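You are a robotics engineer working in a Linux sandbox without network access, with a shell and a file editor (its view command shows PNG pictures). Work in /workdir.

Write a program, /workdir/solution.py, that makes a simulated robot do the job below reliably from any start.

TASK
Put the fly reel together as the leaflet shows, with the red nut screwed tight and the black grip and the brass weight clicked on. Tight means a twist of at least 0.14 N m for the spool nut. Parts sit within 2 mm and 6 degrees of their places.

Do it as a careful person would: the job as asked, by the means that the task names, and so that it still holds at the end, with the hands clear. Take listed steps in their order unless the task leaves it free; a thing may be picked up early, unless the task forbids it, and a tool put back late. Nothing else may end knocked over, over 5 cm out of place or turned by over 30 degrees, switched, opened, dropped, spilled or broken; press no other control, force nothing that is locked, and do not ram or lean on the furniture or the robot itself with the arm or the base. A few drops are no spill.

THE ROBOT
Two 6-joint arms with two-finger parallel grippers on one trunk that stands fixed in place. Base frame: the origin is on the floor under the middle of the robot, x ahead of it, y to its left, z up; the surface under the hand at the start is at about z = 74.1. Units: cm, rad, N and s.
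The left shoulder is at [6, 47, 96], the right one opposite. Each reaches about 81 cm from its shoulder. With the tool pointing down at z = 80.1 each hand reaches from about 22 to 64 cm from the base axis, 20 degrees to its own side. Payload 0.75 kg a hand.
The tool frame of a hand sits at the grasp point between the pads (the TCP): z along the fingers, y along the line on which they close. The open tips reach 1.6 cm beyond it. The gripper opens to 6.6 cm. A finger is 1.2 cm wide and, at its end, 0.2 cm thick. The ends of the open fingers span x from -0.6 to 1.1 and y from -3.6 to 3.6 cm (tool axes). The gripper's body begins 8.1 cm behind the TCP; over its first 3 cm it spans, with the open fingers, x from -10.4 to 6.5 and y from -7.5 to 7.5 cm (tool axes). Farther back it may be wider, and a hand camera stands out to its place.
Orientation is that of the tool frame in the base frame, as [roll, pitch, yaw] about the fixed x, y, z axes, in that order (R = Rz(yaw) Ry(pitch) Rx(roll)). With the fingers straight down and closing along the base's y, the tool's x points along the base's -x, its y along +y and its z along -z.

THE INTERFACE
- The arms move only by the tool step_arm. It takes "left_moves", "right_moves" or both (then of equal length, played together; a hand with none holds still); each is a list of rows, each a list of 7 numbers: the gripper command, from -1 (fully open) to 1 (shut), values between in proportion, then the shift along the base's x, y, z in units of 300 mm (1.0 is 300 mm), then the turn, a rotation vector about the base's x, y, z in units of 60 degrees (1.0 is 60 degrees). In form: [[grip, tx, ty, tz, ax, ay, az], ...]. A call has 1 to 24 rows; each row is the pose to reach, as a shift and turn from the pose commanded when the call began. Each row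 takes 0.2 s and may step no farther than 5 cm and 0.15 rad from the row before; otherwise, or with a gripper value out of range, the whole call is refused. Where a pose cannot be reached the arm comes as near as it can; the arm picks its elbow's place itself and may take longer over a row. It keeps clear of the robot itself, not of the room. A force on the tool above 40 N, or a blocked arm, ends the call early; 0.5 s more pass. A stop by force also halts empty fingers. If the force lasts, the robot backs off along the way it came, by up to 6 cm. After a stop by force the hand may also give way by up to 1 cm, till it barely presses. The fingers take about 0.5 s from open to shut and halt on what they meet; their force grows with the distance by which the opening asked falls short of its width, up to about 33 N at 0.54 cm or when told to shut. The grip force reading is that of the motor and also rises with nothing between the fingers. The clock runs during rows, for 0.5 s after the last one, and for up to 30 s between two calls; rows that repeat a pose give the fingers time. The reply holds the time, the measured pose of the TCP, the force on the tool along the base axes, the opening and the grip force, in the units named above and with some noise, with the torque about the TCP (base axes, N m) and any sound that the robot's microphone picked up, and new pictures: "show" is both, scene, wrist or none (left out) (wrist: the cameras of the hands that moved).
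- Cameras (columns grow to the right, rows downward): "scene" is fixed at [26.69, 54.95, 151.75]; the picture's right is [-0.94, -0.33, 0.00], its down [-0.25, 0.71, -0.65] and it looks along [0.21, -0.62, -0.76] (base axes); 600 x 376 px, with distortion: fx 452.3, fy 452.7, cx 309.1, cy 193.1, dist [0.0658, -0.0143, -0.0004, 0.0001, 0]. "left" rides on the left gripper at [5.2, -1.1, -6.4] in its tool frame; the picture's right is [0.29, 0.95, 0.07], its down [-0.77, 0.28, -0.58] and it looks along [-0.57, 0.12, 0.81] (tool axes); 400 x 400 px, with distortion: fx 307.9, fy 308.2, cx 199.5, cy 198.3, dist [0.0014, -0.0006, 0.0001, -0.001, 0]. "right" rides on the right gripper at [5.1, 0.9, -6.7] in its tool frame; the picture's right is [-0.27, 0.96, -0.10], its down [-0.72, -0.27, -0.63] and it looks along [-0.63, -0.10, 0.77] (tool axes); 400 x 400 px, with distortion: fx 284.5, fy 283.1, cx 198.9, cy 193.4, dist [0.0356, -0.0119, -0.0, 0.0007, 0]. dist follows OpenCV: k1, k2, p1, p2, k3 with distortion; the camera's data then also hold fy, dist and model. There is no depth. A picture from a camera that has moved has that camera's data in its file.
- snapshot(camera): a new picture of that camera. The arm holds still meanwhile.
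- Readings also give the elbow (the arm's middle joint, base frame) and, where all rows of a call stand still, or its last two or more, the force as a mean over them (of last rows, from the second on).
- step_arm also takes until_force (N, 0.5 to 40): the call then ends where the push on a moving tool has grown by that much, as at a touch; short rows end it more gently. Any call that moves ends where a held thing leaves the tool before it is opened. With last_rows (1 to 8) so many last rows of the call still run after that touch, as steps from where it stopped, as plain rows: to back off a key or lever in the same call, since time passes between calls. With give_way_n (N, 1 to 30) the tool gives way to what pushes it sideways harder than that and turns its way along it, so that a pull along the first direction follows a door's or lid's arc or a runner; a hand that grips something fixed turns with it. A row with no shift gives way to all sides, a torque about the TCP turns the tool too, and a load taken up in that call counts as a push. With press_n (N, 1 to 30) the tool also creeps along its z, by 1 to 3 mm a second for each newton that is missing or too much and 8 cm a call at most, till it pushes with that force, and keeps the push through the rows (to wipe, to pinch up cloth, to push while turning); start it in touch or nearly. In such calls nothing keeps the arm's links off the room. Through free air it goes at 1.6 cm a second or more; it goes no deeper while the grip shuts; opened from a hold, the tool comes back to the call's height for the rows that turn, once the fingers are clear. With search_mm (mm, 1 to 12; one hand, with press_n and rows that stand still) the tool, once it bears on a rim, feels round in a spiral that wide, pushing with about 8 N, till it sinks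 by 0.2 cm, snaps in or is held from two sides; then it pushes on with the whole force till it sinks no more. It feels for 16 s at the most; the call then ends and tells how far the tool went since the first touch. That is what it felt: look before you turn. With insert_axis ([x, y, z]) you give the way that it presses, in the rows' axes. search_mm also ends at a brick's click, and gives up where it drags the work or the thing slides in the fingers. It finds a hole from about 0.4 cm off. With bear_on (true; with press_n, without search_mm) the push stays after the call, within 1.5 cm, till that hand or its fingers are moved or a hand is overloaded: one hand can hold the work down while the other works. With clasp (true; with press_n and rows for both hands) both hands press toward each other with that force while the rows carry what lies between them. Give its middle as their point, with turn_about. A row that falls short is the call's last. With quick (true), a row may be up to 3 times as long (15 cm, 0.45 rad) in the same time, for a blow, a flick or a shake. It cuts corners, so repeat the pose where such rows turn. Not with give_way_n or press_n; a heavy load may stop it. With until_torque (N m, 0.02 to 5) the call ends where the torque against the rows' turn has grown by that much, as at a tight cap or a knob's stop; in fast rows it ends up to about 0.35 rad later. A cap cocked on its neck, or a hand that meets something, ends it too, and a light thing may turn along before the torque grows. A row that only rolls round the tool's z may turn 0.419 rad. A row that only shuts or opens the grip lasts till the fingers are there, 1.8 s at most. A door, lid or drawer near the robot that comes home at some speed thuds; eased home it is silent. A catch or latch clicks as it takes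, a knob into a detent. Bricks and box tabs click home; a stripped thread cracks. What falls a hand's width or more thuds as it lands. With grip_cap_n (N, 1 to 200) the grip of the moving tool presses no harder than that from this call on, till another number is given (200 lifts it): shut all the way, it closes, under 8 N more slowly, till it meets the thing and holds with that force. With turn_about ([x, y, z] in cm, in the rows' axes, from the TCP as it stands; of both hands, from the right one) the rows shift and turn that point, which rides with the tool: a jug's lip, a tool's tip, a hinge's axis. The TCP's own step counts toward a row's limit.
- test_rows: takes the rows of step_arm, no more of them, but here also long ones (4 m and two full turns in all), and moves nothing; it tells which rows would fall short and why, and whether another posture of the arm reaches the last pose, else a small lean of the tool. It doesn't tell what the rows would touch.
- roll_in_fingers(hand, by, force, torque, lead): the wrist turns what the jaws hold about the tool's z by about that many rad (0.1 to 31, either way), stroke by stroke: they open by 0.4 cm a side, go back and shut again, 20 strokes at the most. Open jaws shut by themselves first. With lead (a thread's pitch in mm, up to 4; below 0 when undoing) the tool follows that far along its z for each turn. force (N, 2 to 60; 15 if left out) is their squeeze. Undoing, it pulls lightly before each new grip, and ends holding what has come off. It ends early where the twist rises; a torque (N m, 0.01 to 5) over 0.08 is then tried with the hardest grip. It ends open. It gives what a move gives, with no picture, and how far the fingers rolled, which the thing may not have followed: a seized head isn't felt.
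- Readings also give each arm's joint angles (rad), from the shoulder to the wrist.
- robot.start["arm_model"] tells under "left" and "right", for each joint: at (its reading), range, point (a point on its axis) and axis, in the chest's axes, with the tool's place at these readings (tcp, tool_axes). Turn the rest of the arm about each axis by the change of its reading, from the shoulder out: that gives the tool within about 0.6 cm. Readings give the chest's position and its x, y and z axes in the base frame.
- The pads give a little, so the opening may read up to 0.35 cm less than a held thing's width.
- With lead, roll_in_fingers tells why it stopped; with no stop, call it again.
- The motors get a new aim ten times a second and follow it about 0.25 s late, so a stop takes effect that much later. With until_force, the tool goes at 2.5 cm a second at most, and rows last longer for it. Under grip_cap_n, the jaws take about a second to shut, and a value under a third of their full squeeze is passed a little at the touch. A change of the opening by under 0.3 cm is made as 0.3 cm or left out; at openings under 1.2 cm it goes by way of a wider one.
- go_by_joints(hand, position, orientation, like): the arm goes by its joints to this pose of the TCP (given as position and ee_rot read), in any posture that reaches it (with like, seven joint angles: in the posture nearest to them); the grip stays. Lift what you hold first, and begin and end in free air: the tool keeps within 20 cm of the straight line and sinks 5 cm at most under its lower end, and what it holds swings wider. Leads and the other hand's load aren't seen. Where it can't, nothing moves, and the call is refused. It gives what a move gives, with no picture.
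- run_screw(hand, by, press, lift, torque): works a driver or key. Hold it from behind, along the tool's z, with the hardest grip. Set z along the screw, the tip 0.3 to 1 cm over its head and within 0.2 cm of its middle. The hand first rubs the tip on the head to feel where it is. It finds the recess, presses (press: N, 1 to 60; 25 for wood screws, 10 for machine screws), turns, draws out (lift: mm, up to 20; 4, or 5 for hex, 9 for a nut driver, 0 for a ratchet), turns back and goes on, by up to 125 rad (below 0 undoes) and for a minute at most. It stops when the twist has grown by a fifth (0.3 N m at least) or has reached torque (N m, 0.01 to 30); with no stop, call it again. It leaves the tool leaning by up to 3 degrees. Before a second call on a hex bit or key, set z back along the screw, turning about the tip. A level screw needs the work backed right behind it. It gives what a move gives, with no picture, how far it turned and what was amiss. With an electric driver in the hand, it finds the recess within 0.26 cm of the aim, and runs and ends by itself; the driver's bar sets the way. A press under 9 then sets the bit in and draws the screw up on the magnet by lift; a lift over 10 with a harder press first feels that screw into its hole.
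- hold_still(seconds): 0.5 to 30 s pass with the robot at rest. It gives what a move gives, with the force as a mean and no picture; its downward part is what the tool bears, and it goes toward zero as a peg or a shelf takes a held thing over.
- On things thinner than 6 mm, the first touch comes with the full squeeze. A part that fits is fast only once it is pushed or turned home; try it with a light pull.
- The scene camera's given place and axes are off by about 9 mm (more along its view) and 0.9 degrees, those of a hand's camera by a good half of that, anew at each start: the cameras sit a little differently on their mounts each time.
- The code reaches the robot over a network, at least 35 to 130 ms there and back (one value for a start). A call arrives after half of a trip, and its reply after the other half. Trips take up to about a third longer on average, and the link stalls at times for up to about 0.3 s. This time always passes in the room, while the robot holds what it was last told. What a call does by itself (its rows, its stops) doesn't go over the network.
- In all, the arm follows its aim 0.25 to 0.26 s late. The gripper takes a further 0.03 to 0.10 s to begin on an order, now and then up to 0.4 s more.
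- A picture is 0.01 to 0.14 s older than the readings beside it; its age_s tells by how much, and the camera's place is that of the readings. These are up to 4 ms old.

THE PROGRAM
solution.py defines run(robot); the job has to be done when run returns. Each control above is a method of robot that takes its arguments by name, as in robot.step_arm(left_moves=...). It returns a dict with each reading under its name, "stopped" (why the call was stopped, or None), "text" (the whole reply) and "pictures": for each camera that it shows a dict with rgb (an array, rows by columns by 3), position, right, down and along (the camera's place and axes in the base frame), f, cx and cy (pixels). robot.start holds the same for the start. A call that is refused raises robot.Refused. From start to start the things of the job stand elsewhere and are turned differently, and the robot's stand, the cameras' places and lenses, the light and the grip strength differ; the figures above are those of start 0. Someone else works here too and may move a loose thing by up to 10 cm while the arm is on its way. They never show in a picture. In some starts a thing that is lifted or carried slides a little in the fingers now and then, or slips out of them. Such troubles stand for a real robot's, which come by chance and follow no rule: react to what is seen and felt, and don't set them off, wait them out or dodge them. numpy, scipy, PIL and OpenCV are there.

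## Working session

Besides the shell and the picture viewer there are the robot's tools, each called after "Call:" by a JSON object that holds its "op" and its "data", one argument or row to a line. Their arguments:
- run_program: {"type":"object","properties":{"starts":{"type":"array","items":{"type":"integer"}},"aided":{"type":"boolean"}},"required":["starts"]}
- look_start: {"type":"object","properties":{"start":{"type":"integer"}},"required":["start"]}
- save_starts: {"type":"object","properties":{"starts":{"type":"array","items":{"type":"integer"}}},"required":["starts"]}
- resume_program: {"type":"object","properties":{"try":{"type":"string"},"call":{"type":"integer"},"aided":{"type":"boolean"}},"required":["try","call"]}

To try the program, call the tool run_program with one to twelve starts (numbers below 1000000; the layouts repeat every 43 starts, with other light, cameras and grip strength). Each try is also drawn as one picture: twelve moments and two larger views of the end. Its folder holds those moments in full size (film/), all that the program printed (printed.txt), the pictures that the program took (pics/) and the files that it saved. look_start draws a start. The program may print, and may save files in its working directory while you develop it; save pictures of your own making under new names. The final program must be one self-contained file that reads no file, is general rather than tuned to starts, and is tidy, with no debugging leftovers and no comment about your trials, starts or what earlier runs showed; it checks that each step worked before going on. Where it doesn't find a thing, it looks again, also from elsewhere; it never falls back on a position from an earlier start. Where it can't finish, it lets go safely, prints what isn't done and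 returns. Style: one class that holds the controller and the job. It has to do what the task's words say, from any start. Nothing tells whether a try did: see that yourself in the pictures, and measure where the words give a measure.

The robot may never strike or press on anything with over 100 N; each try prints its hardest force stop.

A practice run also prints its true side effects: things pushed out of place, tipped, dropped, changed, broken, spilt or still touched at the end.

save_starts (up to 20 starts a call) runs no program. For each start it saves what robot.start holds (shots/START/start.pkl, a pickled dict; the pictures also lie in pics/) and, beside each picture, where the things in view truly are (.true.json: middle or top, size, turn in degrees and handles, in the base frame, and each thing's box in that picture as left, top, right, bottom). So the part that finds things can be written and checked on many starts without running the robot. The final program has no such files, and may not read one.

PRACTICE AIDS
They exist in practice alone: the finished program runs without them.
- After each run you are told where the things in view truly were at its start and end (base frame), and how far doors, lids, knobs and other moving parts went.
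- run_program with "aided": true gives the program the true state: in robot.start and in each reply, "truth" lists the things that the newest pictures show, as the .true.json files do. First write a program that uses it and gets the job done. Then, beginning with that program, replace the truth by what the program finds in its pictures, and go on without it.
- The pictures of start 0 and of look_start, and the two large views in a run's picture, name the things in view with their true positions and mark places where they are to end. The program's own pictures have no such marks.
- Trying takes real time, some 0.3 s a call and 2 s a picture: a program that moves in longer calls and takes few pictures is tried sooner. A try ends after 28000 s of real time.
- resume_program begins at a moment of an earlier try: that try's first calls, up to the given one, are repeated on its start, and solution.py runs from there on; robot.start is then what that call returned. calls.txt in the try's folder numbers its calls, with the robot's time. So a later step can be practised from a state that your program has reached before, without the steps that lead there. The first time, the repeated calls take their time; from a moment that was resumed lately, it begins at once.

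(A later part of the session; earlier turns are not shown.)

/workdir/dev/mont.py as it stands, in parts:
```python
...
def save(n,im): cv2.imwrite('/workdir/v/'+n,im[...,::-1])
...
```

View /workdir/dev/inner046.png

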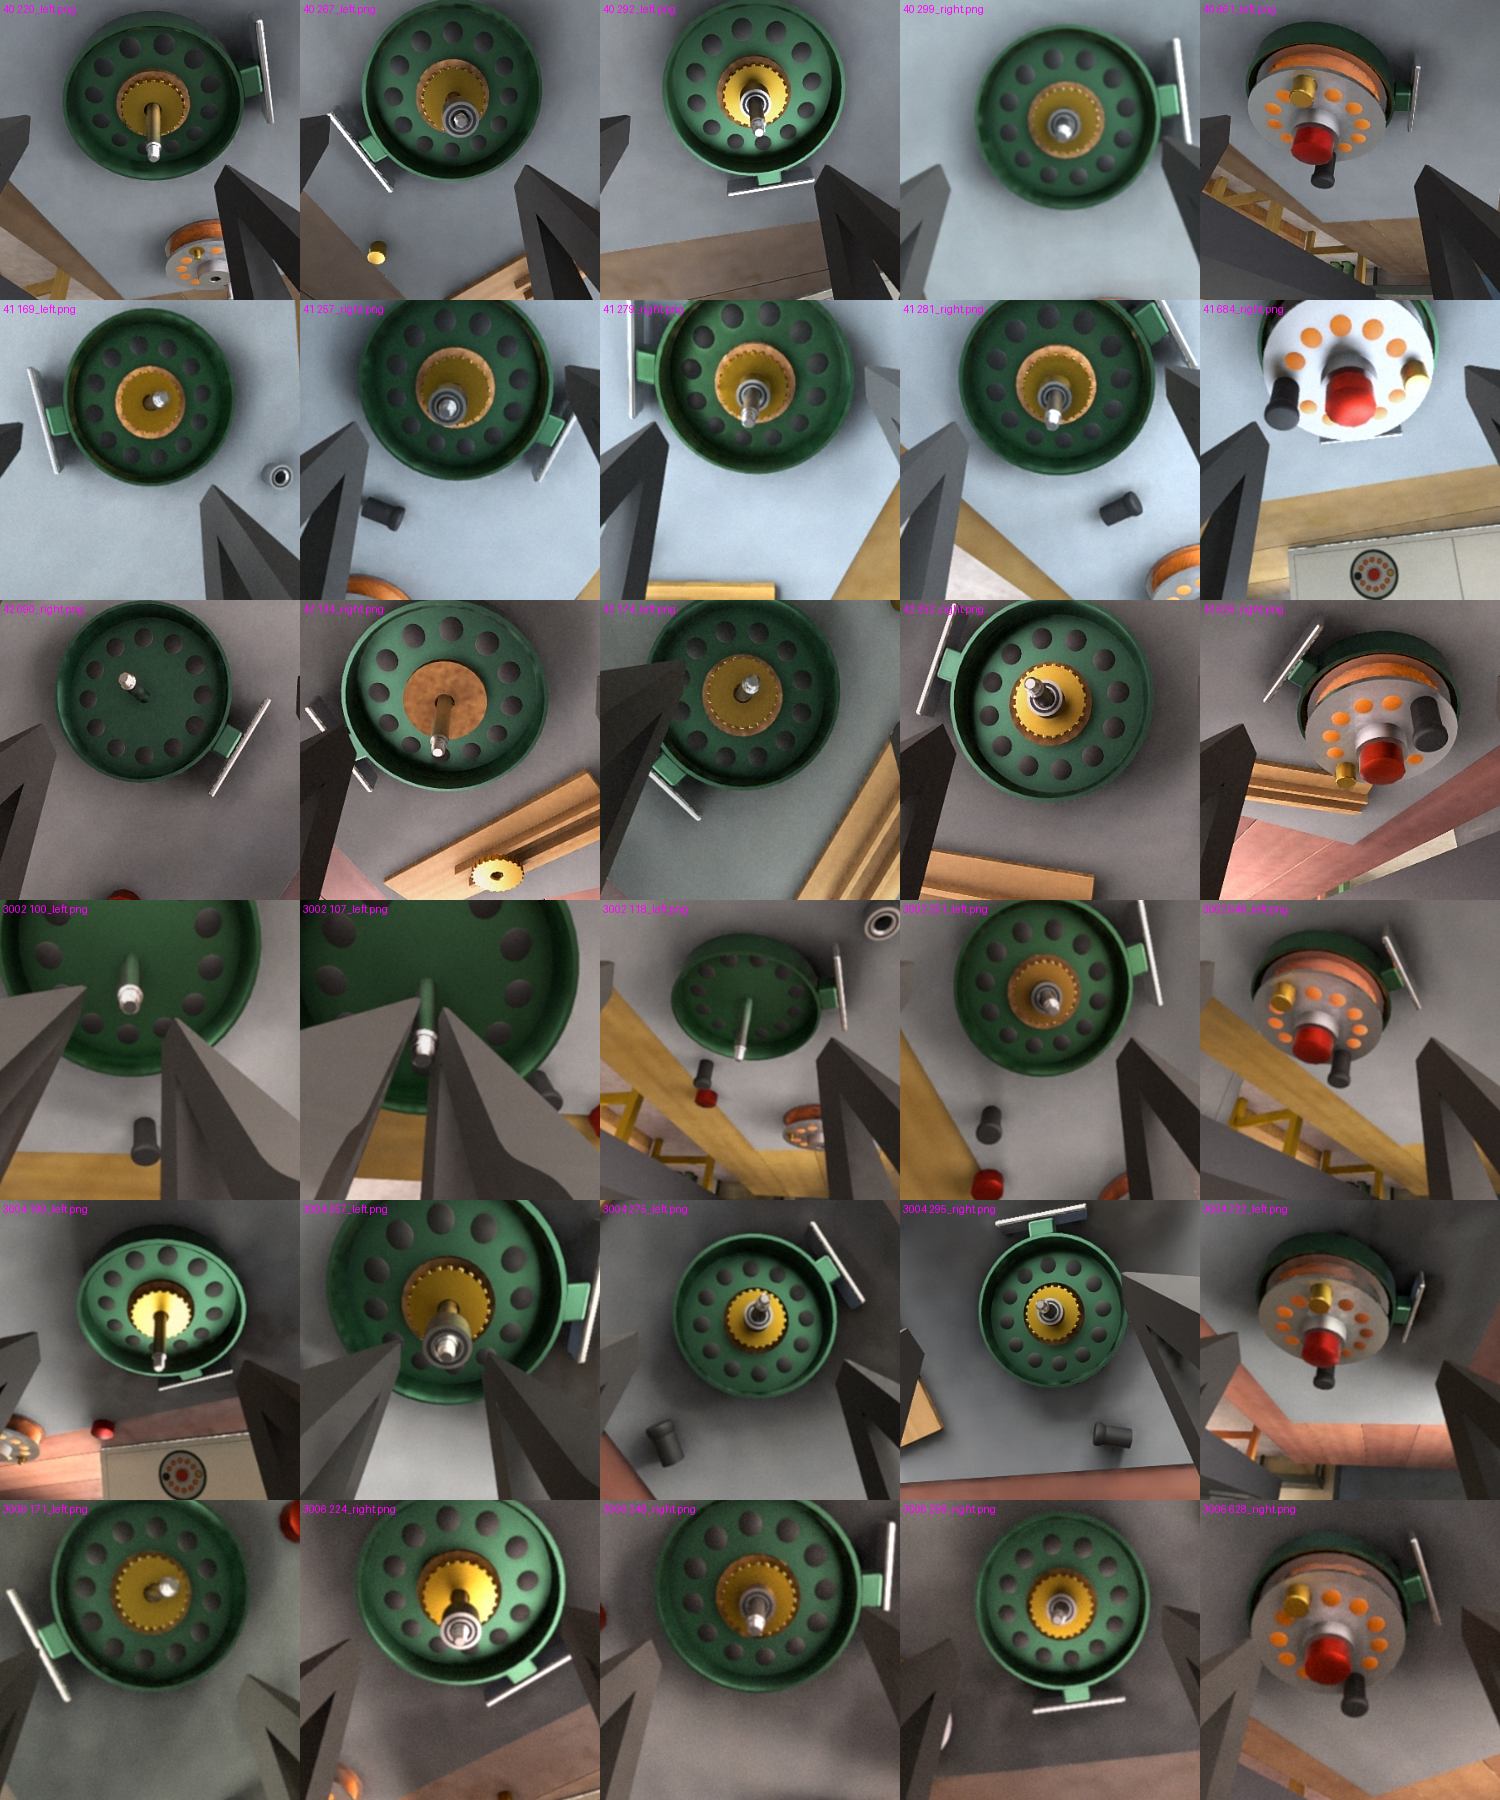

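Call:
{"op": "run_program", "data": {
  "starts": [3010,3013,3016,3019,3022,3025,3028,3031,3037,3040]
}}

```text
start 3010: the program ran to its end; ended at 1669 s after 764 calls; force stops 0; side effects: none; picture: runs/047_start3010/film.png
truly, at the start (base frame, cm): reel frame middle [44.9, 1.4, 77.3], turned -84.0 degrees; cork washer middle [35.3, 19.2, 76.1], turned 87.0 degrees; click gear middle [42.1, 19.8, 76.2], turned -71.0 degrees; ball bearing middle [44.4, 25.9, 75.0], turned -127.0 degrees; line spool middle [53.2, -19.7, 76.5], turned 49.0 degrees; spool nut middle [56.0, -7.2, 75.1], turned 98.0 degrees; crank grip middle [39.0, -25.0, 75.3], turned -121.0 degrees; counterweight middle [34.7, -24.4, 75.0], turned 35.0 degrees; rubber work mat middle [43.6, 1.3, 74.3], turned -84.0 degrees; washer rest middle [41.7, 20.2, 75.2], turned 96.0 degrees; fly reel leaflet middle [71.4, 11.0, 87.4], turned -90.0 degrees
truly, at the end (base frame, cm): reel frame middle [38.2, -7.9, 77.3], turned -116.0 degrees; line spool middle [37.5, -7.6, 77.9], turned -115.0 degrees; spool nut middle [37.5, -7.5, 80.2], turned -2.0 degrees; crank grip middle [36.0, -10.8, 79.6], turned -18.0 degrees; counterweight middle [39.1, -4.3, 78.8], turned 31.0 degrees; washer rest middle [41.8, 20.2, 75.2], turned 96.0 degrees
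Setback: the left arm stopped (stopped in row 21 (left hand): the held thing left the tool; the commanded pose is now the measured one).
Setback: something keeps the fingers from the washer.
Setback: the spool is not where it was.
Setback: the grip is not on its peg.
The reel is put together.

start 3013: the program ran to its end; ended at 1124 s after 556 calls; force stops 0; side effects: none; picture: runs/047_start3013/film.png
truly, at the start (base frame, cm): reel frame middle [37.8, -11.5, 76.2], turned -93.0 degrees; cork washer middle [32.5, 9.5, 75.0], turned 72.0 degrees; click gear middle [38.7, 8.1, 75.1], turned 83.0 degrees; ball bearing middle [25.1, 10.9, 73.9], turned 116.0 degrees; line spool middle [28.1, -45.8, 75.1], turned 112.0 degrees; spool nut middle [47.0, -9.2, 74.0], turned 3.0 degrees; counterweight middle [34.9, -28.4, 73.9], turned 117.0 degrees; rubber work mat middle [36.5, -11.4, 73.2], turned -93.0 degrees; washer rest middle [38.3, 8.2, 74.1], turned 79.0 degrees; fly reel leaflet middle [63.9, -28.2, 86.3], turned -85.0 degrees
truly, at the end (base frame, cm): reel frame middle [30.0, -4.5, 76.2], turned -115.0 degrees; cork washer middle [29.4, -4.1, 73.9], turned 38.0 degrees; click gear middle [29.4, -4.1, 74.4], turned 33.0 degrees; ball bearing middle [29.3, -4.2, 75.2], turned 95.0 degrees; line spool middle [29.4, -4.2, 76.8], turned -114.0 degrees; spool nut middle [29.4, -4.2, 79.1], turned -3.0 degrees; crank grip middle [27.9, -7.5, 78.5], turned -17.0 degrees; counterweight middle [30.9, -0.9, 77.7], turned 144.0 degrees; fly reel leaflet middle [63.9, -28.2, 86.3], turned -85.0 degrees; rubber work mat middle [36.5, -11.4, 73.2], turned -93.0 degrees; washer rest middle [38.3, 8.2, 74.1], turned 79.0 degrees
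The reel is put together.

start 3016: the program ran to its end; ended at 1267 s after 656 calls; force stops 0; side effects: none; picture: runs/047_start3016/film.png
truly, at the start (base frame, cm): reel frame middle [47.4, 3.0, 77.3], turned -89.0 degrees; cork washer middle [40.0, 23.4, 76.0], turned -130.0 degrees; click gear middle [46.1, 20.6, 76.1], turned -109.0 degrees; ball bearing middle [36.3, 7.4, 74.9], turned -31.0 degrees; line spool middle [50.5, -18.9, 76.4], turned 171.0 degrees; spool nut middle [40.1, -28.8, 74.7], turned -6.0 degrees; crank grip middle [28.4, -12.7, 74.9], turned 8.0 degrees; counterweight middle [49.0, -4.7, 74.9], turned 165.0 degrees; rubber work mat middle [46.1, 2.9, 74.2], turned -89.0 degrees; washer rest middle [46.1, 20.6, 75.1], turned 66.0 degrees
truly, at the end (base frame, cm): reel frame middle [39.6, -6.4, 77.3], turned -95.0 degrees; ball bearing middle [38.9, -6.3, 76.2], turned -46.0 degrees; line spool middle [39.0, -6.3, 77.8], turned -95.0 degrees; spool nut middle [38.9, -6.3, 80.1], turned 162.0 degrees; crank grip middle [38.6, -9.8, 79.5], turned -18.0 degrees; counterweight middle [39.3, -2.7, 78.7], turned -164.0 degrees; washer rest middle [46.1, 20.6, 75.1], turned 66.0 degrees
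Setback: the left arm stopped (stopped in row 5 (left hand): the held thing left the tool; the commanded pose is now the measured one).
The reel is put together.

start 3019: the program ran to its end; ended at 1176 s after 564 calls; force stops 0; side effects: none; picture: runs/047_start3019/film.png
truly, at the start (base frame, cm): reel frame middle [41.6, 4.0, 77.9], turned -87.0 degrees; cork washer middle [34.7, 22.7, 76.7], turned -84.0 degrees; click gear middle [41.6, 21.6, 76.8], turned -113.0 degrees; ball bearing middle [28.8, 19.8, 75.6], turned 178.0 degrees; line spool middle [46.3, -14.0, 77.1], turned -112.0 degrees; spool nut middle [27.0, 14.4, 75.7], turned -131.0 degrees; crank grip middle [29.3, -19.1, 75.9], turned 43.0 degrees; counterweight middle [57.4, -2.9, 75.3], turned -4.0 degrees; rubber work mat middle [40.3, 3.9, 74.9], turned -87.0 degrees; washer rest middle [41.4, 21.2, 75.8], turned 77.0 degrees; fly reel leaflet middle [71.5, 11.6, 88.0], turned -82.0 degrees
truly, at the end (base frame, cm): reel frame middle [40.1, 8.0, 77.9], turned -91.0 degrees; line spool middle [39.4, 8.0, 78.5], turned -90.0 degrees; spool nut middle [39.4, 8.0, 80.8], turned 59.0 degrees; crank grip middle [39.4, 4.4, 80.2], turned -24.0 degrees; counterweight middle [39.4, 11.6, 79.4], turned 86.0 degrees; washer rest middle [41.4, 21.2, 75.8], turned 78.0 degrees
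The reel is put together.

start 3022: the program ran to its end; ended at 1196 s after 622 calls; force stops 0; side effects: none; picture: runs/047_start3022/film.png
truly, at the start (base frame, cm): reel frame middle [44.9, -16.5, 77.8], turned -78.0 degrees; cork washer middle [33.1, 3.8, 76.6], turned -115.0 degrees; click gear middle [39.7, 4.2, 76.7], turned 81.0 degrees; ball bearing middle [44.5, 17.1, 75.2], turned 71.0 degrees; line spool middle [54.9, -33.5, 77.0], turned 88.0 degrees; spool nut middle [35.1, -16.9, 75.6], turned 147.0 degrees; crank grip middle [31.2, -13.5, 75.7], turned 1.0 degrees; counterweight middle [46.7, -42.0, 75.5], turned -178.0 degrees; washer rest middle [39.7, 4.2, 75.7], turned 92.0 degrees; rubber work mat middle [43.7, -16.8, 74.8], turned -78.0 degrees; fly reel leaflet middle [76.4, -11.8, 87.9], turned -81.0 degrees
truly, at the end (base frame, cm): reel frame middle [45.9, -17.4, 77.8], turned -90.0 degrees; cork washer middle [45.1, -17.4, 75.5], turned -117.0 degrees; click gear middle [45.2, -17.4, 75.9], turned 69.0 degrees; ball bearing middle [45.2, -17.4, 76.8], turned 46.0 degrees; line spool middle [45.1, -17.4, 78.4], turned -90.0 degrees; spool nut middle [45.1, -17.4, 80.7], turned 20.0 degrees; crank grip middle [45.1, -21.0, 80.1], turned -96.0 degrees; rubber work mat middle [43.7, -16.8, 74.8], turned -78.0 degrees; washer rest middle [39.7, 4.2, 75.7], turned 92.0 degrees
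Setback: the weight was not heard to click on.
The reel is put together.

start 3025: the program ran to its end; ended at 1236 s after 620 calls; force stops 0; side effects: none; picture: runs/047_start3025/film.png
truly, at the start (base frame, cm): reel frame middle [44.5, -0.6, 77.0], turned -94.0 degrees; cork washer middle [52.9, 18.2, 75.7], turned -79.0 degrees; click gear middle [45.8, 18.9, 75.8], turned 87.0 degrees; ball bearing middle [36.6, -10.3, 74.6], turned 97.0 degrees; line spool middle [40.3, -26.6, 76.1], turned 77.0 degrees; spool nut middle [54.2, 0.4, 74.7], turned 29.0 degrees; crank grip middle [32.8, -15.8, 74.9], turned -172.0 degrees; counterweight middle [52.6, -22.2, 74.6], turned -173.0 degrees; rubber work mat middle [43.3, -0.5, 73.9], turned -94.0 degrees; washer rest middle [46.1, 18.9, 74.8], turned -96.0 degrees
truly, at the end (base frame, cm): reel frame middle [37.9, 4.0, 77.0], turned -118.0 degrees; line spool middle [37.2, 4.4, 77.5], turned -117.0 degrees; spool nut middle [37.2, 4.4, 79.8], turned -36.0 degrees; crank grip middle [35.5, 1.2, 79.3], turned -138.0 degrees; counterweight middle [38.8, 7.6, 78.4], turned -102.0 degrees; washer rest middle [46.1, 18.9, 74.8], turned -96.0 degrees
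The reel is put together.

start 3028: the program ran to its end; ended at 1064 s after 537 calls; force stops 0; side effects: none; picture: runs/047_start3028/film.png
truly, at the start (base frame, cm): reel frame middle [42.9, -13.1, 76.6], turned -92.0 degrees; cork washer middle [36.3, 4.8, 75.4], turned -102.0 degrees; click gear middle [42.4, 3.7, 75.5], turned -91.0 degrees; ball bearing middle [49.6, 11.4, 74.3], turned -83.0 degrees; line spool middle [46.8, -36.6, 75.8], turned -15.0 degrees; spool nut middle [29.9, -26.6, 74.4], turned -20.0 degrees; crank grip middle [36.5, -20.7, 74.5], turned 158.0 degrees; counterweight middle [29.9, -11.5, 74.3], turned -166.0 degrees; washer rest middle [42.4, 3.7, 74.5], turned 82.0 degrees; rubber work mat middle [41.7, -13.1, 73.6], turned -92.0 degrees
truly, at the end (base frame, cm): reel frame middle [39.3, -8.2, 76.6], turned -103.0 degrees; cork washer middle [38.6, -8.0, 74.3], turned -112.0 degrees; click gear middle [38.6, -8.0, 74.7], turned -106.0 degrees; ball bearing middle [38.6, -8.0, 75.6], turned -95.0 degrees; line spool middle [38.6, -8.0, 77.2], turned -102.0 degrees; spool nut middle [38.6, -8.0, 79.5], turned 120.0 degrees; crank grip middle [37.8, -11.5, 78.9], turned 108.0 degrees; counterweight middle [39.3, -4.5, 78.1], turned -124.0 degrees; rubber work mat middle [41.7, -13.1, 73.6], turned -92.0 degrees; fly reel leaflet middle [74.2, -23.7, 86.7], turned -111.0 degrees
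The reel is put together.

start 3031: the program ran to its end; ended at 1136 s after 577 calls; force stops 0; side effects: none; picture: runs/047_start3031/film.png
truly, at the start (base frame, cm): reel frame middle [39.8, -10.2, 76.5], turned -87.0 degrees; cork washer middle [32.0, 10.5, 75.3], turned -100.0 degrees; click gear middle [38.0, 9.8, 75.3], turned 115.0 degrees; ball bearing middle [27.0, 13.2, 74.2], turned 147.0 degrees; line spool middle [47.3, -26.7, 75.7], turned 177.0 degrees; spool nut middle [24.1, -44.0, 74.0], turned -80.0 degrees; crank grip middle [35.7, -29.0, 74.4], turned -134.0 degrees; counterweight middle [41.7, -40.4, 73.9], turned -174.0 degrees; washer rest middle [38.5, 9.9, 74.3], turned 85.0 degrees; rubber work mat middle [38.5, -10.3, 73.4], turned -87.0 degrees; fly reel leaflet middle [69.8, -12.0, 86.5], turned -81.0 degrees
truly, at the end (base frame, cm): reel frame middle [39.6, -11.2, 76.5], turned -100.0 degrees; cork washer middle [38.8, -11.1, 74.1], turned 21.0 degrees; click gear middle [38.9, -11.1, 74.6], turned 41.0 degrees; ball bearing middle [38.8, -11.1, 75.4], turned 140.0 degrees; line spool middle [38.8, -11.1, 77.0], turned -100.0 degrees; spool nut middle [38.8, -11.1, 79.3], turned 30.0 degrees; crank grip middle [38.3, -14.7, 78.7], turned -55.0 degrees; counterweight middle [39.4, -7.6, 77.9], turned -179.0 degrees; washer rest middle [38.5, 9.9, 74.3], turned 85.0 degrees; rubber work mat middle [38.5, -10.3, 73.4], turned -87.0 degrees
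Setback: the right arm stopped (stopped in row 5 (right hand): the held thing left the tool; the commanded pose is now the measured one).
The reel is put together.

start 3037: the program ran to its end; ended at 1270 s after 612 calls; force stops 0; side effects: none; picture: runs/047_start3037/film.png
truly, at the start (base frame, cm): reel frame middle [44.6, 7.2, 77.5], turned -96.0 degrees; cork washer middle [40.1, 29.2, 76.2], turned 68.0 degrees; click gear middle [46.7, 28.3, 76.3], turned 69.0 degrees; ball bearing middle [56.3, 9.0, 75.1], turned -28.0 degrees; line spool middle [44.7, -12.5, 76.6], turned 54.0 degrees; spool nut middle [31.6, 16.7, 75.2], turned -79.0 degrees; crank grip middle [31.0, -14.1, 75.4], turned -146.0 degrees; counterweight middle [61.7, -3.8, 74.8], turned -103.0 degrees; rubber work mat middle [43.4, 7.3, 74.4], turned -96.0 degrees; washer rest middle [46.5, 28.7, 75.3], turned 86.0 degrees
truly, at the end (base frame, cm): reel frame middle [37.6, 4.3, 77.5], turned -119.0 degrees; line spool middle [37.0, 4.7, 78.0], turned -119.0 degrees; spool nut middle [37.0, 4.7, 80.3], turned 58.0 degrees; crank grip middle [35.2, 1.6, 79.7], turned -103.0 degrees; counterweight middle [38.7, 7.9, 78.9], turned -61.0 degrees; washer rest middle [46.5, 28.7, 75.3], turned 86.0 degrees; rubber work mat middle [43.4, 7.3, 74.4], turned -96.0 degrees
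Setback: the left arm stopped (stopped in row 5 (left hand): the held thing left the tool; the commanded pose is now the measured one).
The reel is put together.

start 3040: the program ran to its end; ended at 1113 s after 564 calls; force stops 0; side effects: none; picture: runs/047_start3040/film.png
truly, at the start (base frame, cm): reel frame middle [42.5, 3.7, 77.2], turned -83.0 degrees; cork washer middle [32.5, 21.8, 76.0], turned -81.0 degrees; click gear middle [38.2, 24.5, 76.1], turned 95.0 degrees; ball bearing middle [26.1, 12.2, 74.6], turned 1.0 degrees; line spool middle [49.3, -12.9, 76.4], turned 43.0 degrees; spool nut middle [37.0, -21.5, 75.0], turned -55.0 degrees; crank grip middle [45.9, -20.0, 75.2], turned 131.0 degrees; counterweight middle [31.5, 0.6, 74.9], turned 28.0 degrees; rubber work mat middle [41.2, 3.6, 74.2], turned -83.0 degrees; washer rest middle [38.6, 24.2, 75.1], turned 112.0 degrees; fly reel leaflet middle [70.4, 16.8, 87.3], turned -81.0 degrees
truly, at the end (base frame, cm): reel frame middle [39.6, 6.7, 77.2], turned -98.0 degrees; line spool middle [38.8, 6.7, 77.8], turned -98.0 degrees; spool nut middle [38.9, 6.8, 80.1], turned 39.0 degrees; crank grip middle [38.3, 3.2, 79.5], turned 165.0 degrees; counterweight middle [39.3, 10.3, 78.7], turned -62.0 degrees; washer rest middle [38.6, 24.2, 75.1], turned 112.0 degrees; fly reel leaflet middle [70.4, 16.8, 87.3], turned -81.0 degrees
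The reel is put together.
```

View /workdir/runs/046_start3004/film.png

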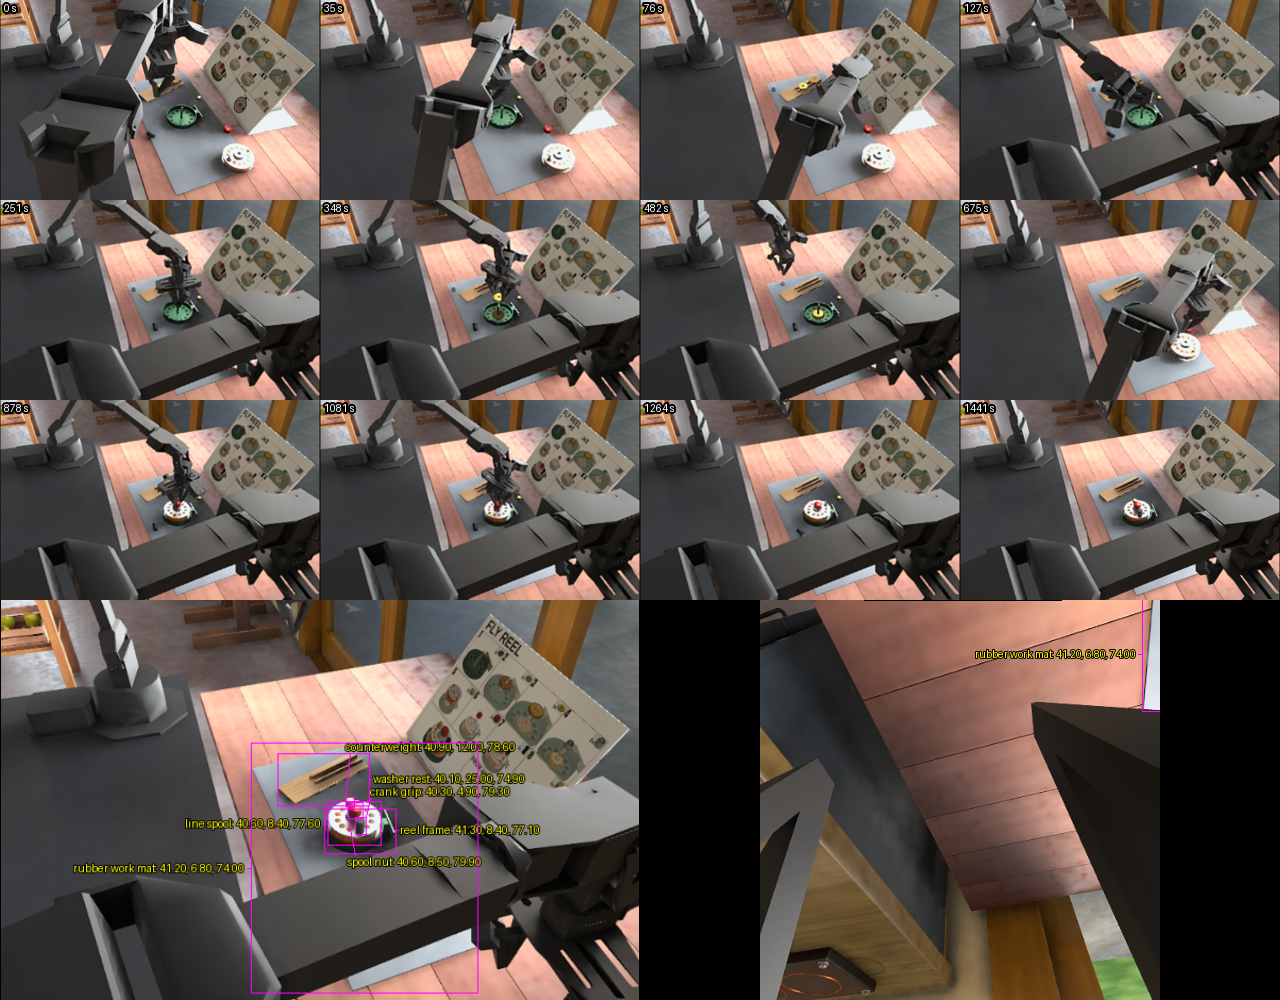

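```bash
cd /workdir && cat > dev/inner.py <<'E'
from PIL import Image, ImageDraw
import glob, numpy as np, cv2, os, sys
run=sys.argv[1]; S=sys.argv[2:]
rows=[]
for s in S:
    fs=[f for f in sorted(glob.glob(f'/workdir/runs/{run}_start{s}/pics/*.png')) if 'scene' not in f]
    g=[];r=[]
    for f in fs:
        h=cv2.cvtColor(cv2.imread(f),cv2.COLOR_BGR2HSV)
        c=h[100:300,100:300]
        g.append(((c[...,0]>55)&(c[...,0]<90)&(c[...,1]>70)&(c[...,2]>40)).mean())
        r.append((((c[...,0]<5)|(c[...,0]>172))&(c[...,1]>150)&(c[...,2]>60)).mean())
    g=np.array(g);r=np.array(r)
    idx=np.where(g>0.17)[0]
    pick=list(idx[-3::2])
    j=np.where(r>0.01)[0]
    pick+=[j[-5],j[-3],j[-1]]
    rows.append([(s,fs[k]) for k in pick])
W=Image.new('RGB',(5*280,len(S)*280))
for a,row in enumerate(rows):
    for b,(s,f) in enumerate(row):
        i=Image.open(f).convert('RGB').crop((60,20,340,300))
        ImageDraw.Draw(i).text((3,3),f'{s} {os.path.basename(f)}',fill=(255,0,255))
        W.paste(i,(b*280,a*280))
W.save(f'/workdir/dev/inner{run}.png')
E
python dev/inner.py 047 3010 3016 3019 3022 3025 3037 3040
```

```text
Traceback (most recent call last):
  File "/workdir/dev/inner.py", line 17, in <module>
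    pick+=[j[-5],j[-3],j[-1]]
           ~^^^^
IndexError: index -5 is out of bounds for axis 0 with size 2
```

View /workdir/dev/inner047.png

```text
The path /workdir/dev/inner047.png does not exist. Please provide a valid path.
```

View /workdir/runs/047_start3010/film.png

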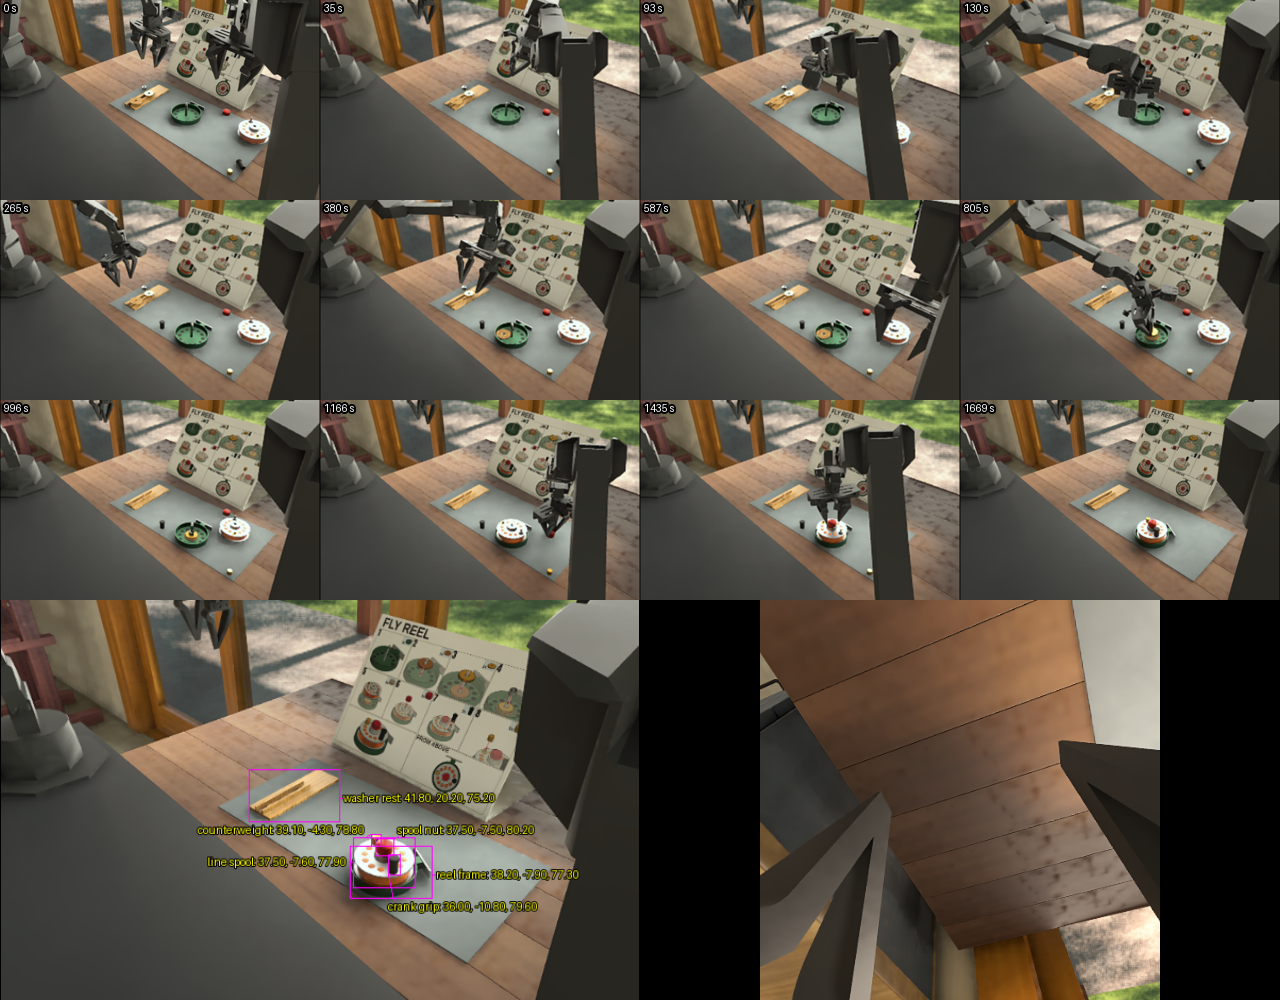

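```bash
cd /workdir && sed -i 's/(c\[...,0\]<5)|(c\[...,0\]>172))&(c\[...,1\]>150)/(c[...,0]<8)|(c[...,0]>168))\&(c[...,1]>130)/; s/r>0.01/r>0.006/' dev/inner.py && python dev/inner.py 047 3010 3016 3019 3022 3025 3037 3040
```

```text
(no output)
```

View /workdir/dev/inner047.png

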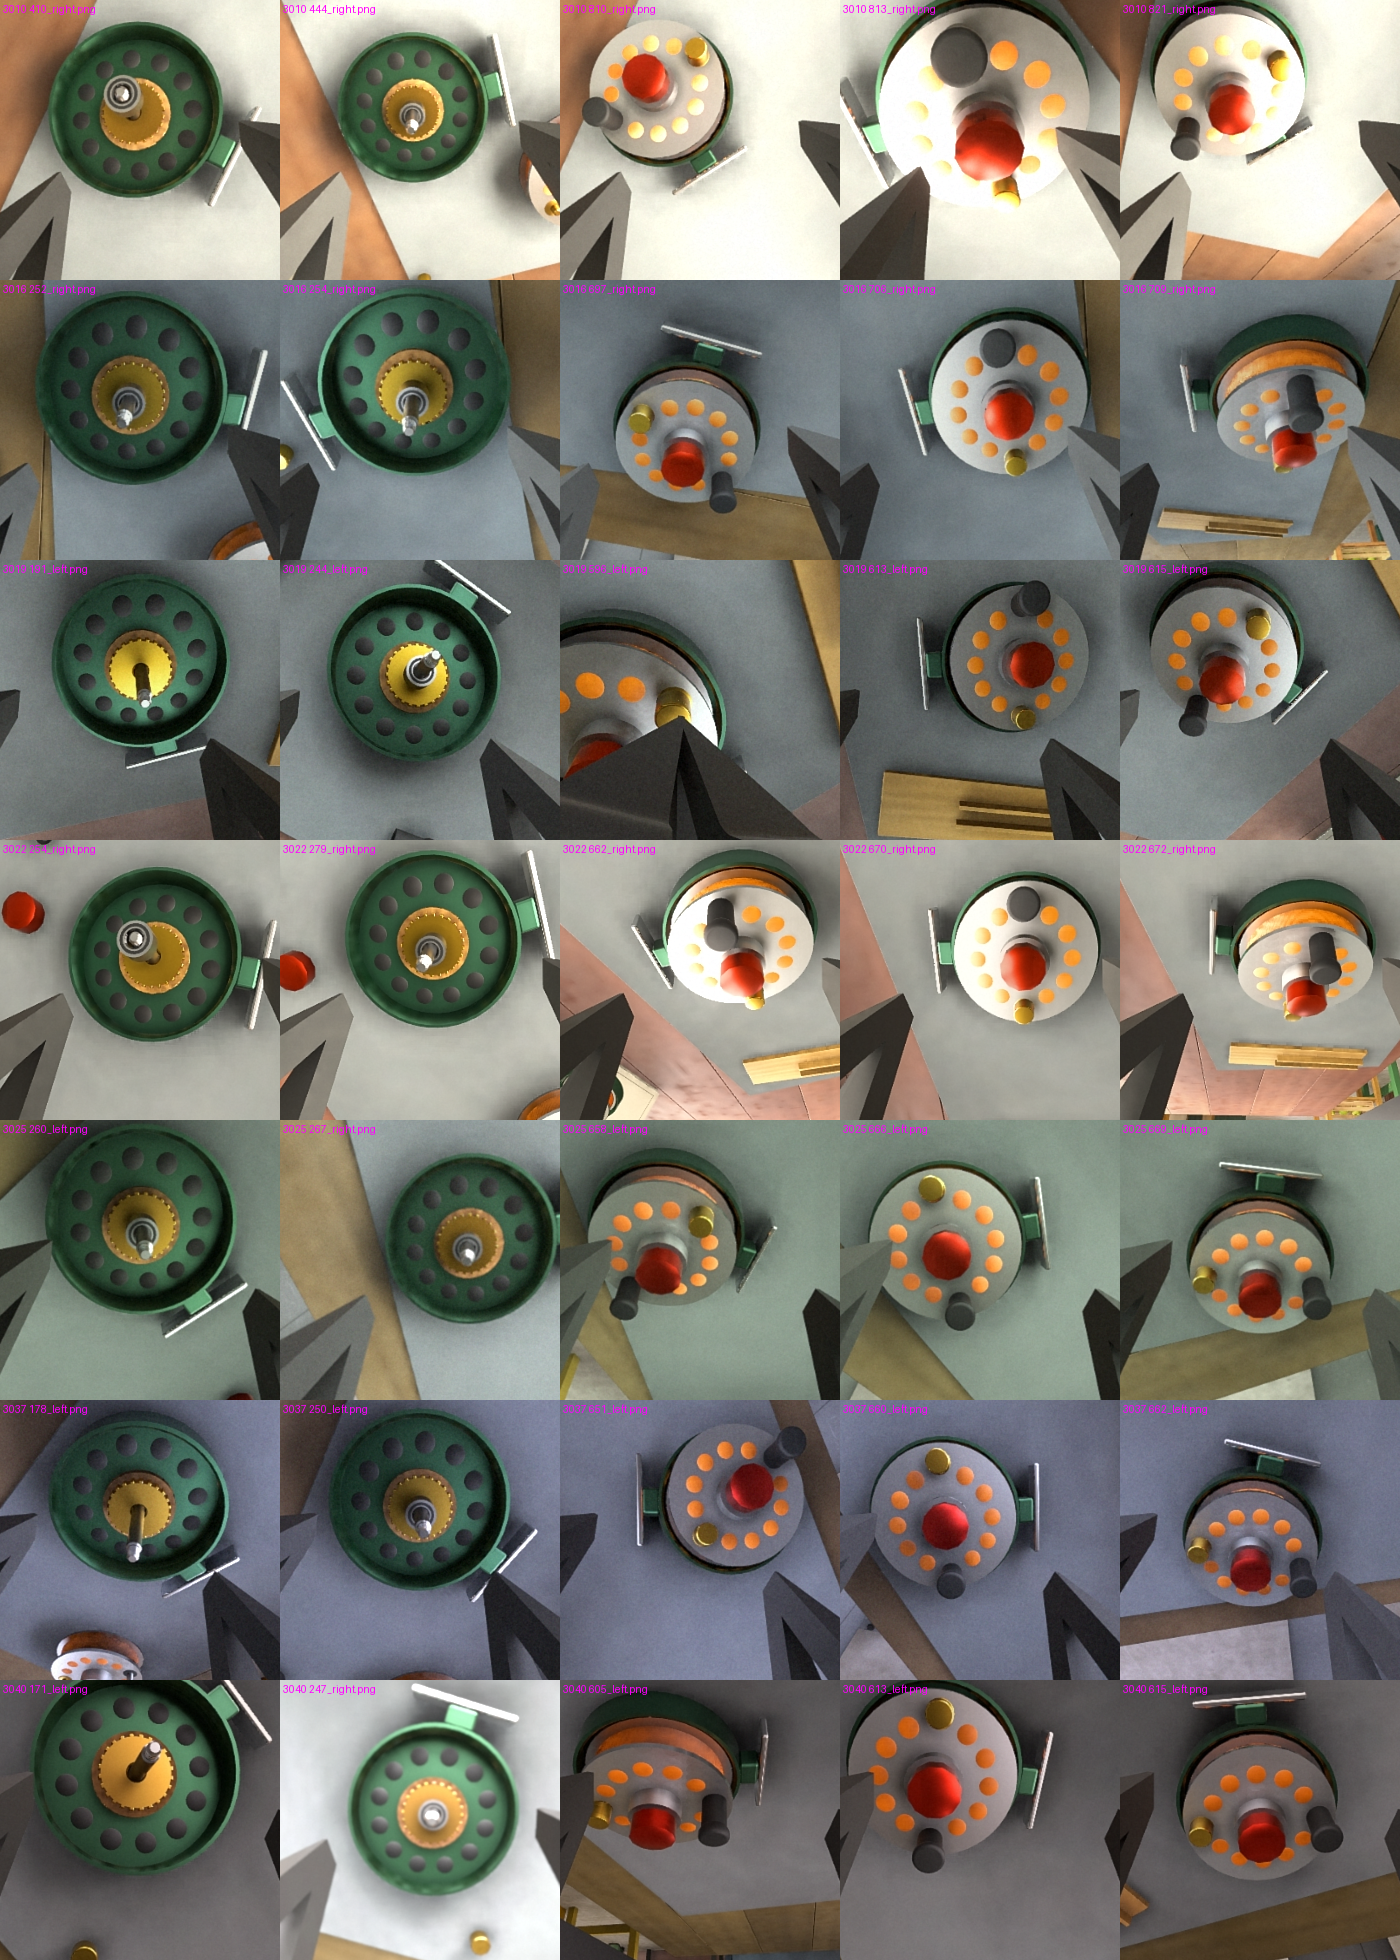

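```bash
cd /workdir && md5sum solution.py runs/046_start40/solution.py runs/047_start3040/solution.py; python -m py_compile solution.py && echo compiles; grep -nE "DEBUG|truth|open\(|pickle|imwrite|np\.load|np\.save|sleep" solution.py; grep -nE "^(import|from|class) " solution.py; grep -n "print(" solution.py; awk 'length>120' solution.py | wc -l; echo; grep -H "" runs/04[67]_*/printed.txt | grep -v "put together" | cut -c1-140; grep -l "The reel is put together" runs/04[67]_*/printed.txt | wc -l
```

```text
f25a5579d658597c88decda497a5b70e  solution.py
f25a5579d658597c88decda497a5b70e  runs/046_start40/solution.py
f25a5579d658597c88decda497a5b70e  runs/047_start3040/solution.py
compiles
3:import itertools
5:import cv2
6:import numpy as np
7:from numpy.linalg import inv, norm
8:from scipy.optimize import least_squares
9:from scipy.spatial.transform import Rotation
641:class ReelJob:
1678:                print(f"Setback: {trouble}.")
1694:        print("Not done: " + ", ".join(undone) if undone else "The reel is put together.")
0

runs/046_start3002/printed.txt:Setback: the weight was not heard to click on.
runs/046_start3004/printed.txt:Setback: the bearing is not where it was.
runs/046_start3004/printed.txt:Setback: the right arm stopped (stopped in row 13 (right hand): the held thing left the tool; the commanded p
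runs/046_start3006/printed.txt:Setback: the spool is not where it was.
runs/046_start40/printed.txt:Setback: the left arm stopped (stopped in row 8 (left hand): the held thing left the tool; the commanded pose i
runs/046_start41/printed.txt:Setback: the bearing is not where it was.
runs/046_start42/printed.txt:Setback: the weight is not where it was.
runs/047_start3010/printed.txt:Setback: the left arm stopped (stopped in row 21 (left hand): the held thing left the tool; the commanded pos
runs/047_start3010/printed.txt:Setback: something keeps the fingers from the washer.
runs/047_start3010/printed.txt:Setback: the spool is not where it was.
runs/047_start3010/printed.txt:Setback: the grip is not on its peg.
runs/047_start3016/printed.txt:Setback: the left arm stopped (stopped in row 5 (left hand): the held thing left the tool; the commanded pose
runs/047_start3022/printed.txt:Setback: the weight was not heard to click on.
runs/047_start3031/printed.txt:Setback: the right arm stopped (stopped in row 5 (right hand): the held thing left the tool; the commanded po
runs/047_start3037/printed.txt:Setback: the left arm stopped (stopped in row 5 (left hand): the held thing left the tool; the commanded pose
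20
```

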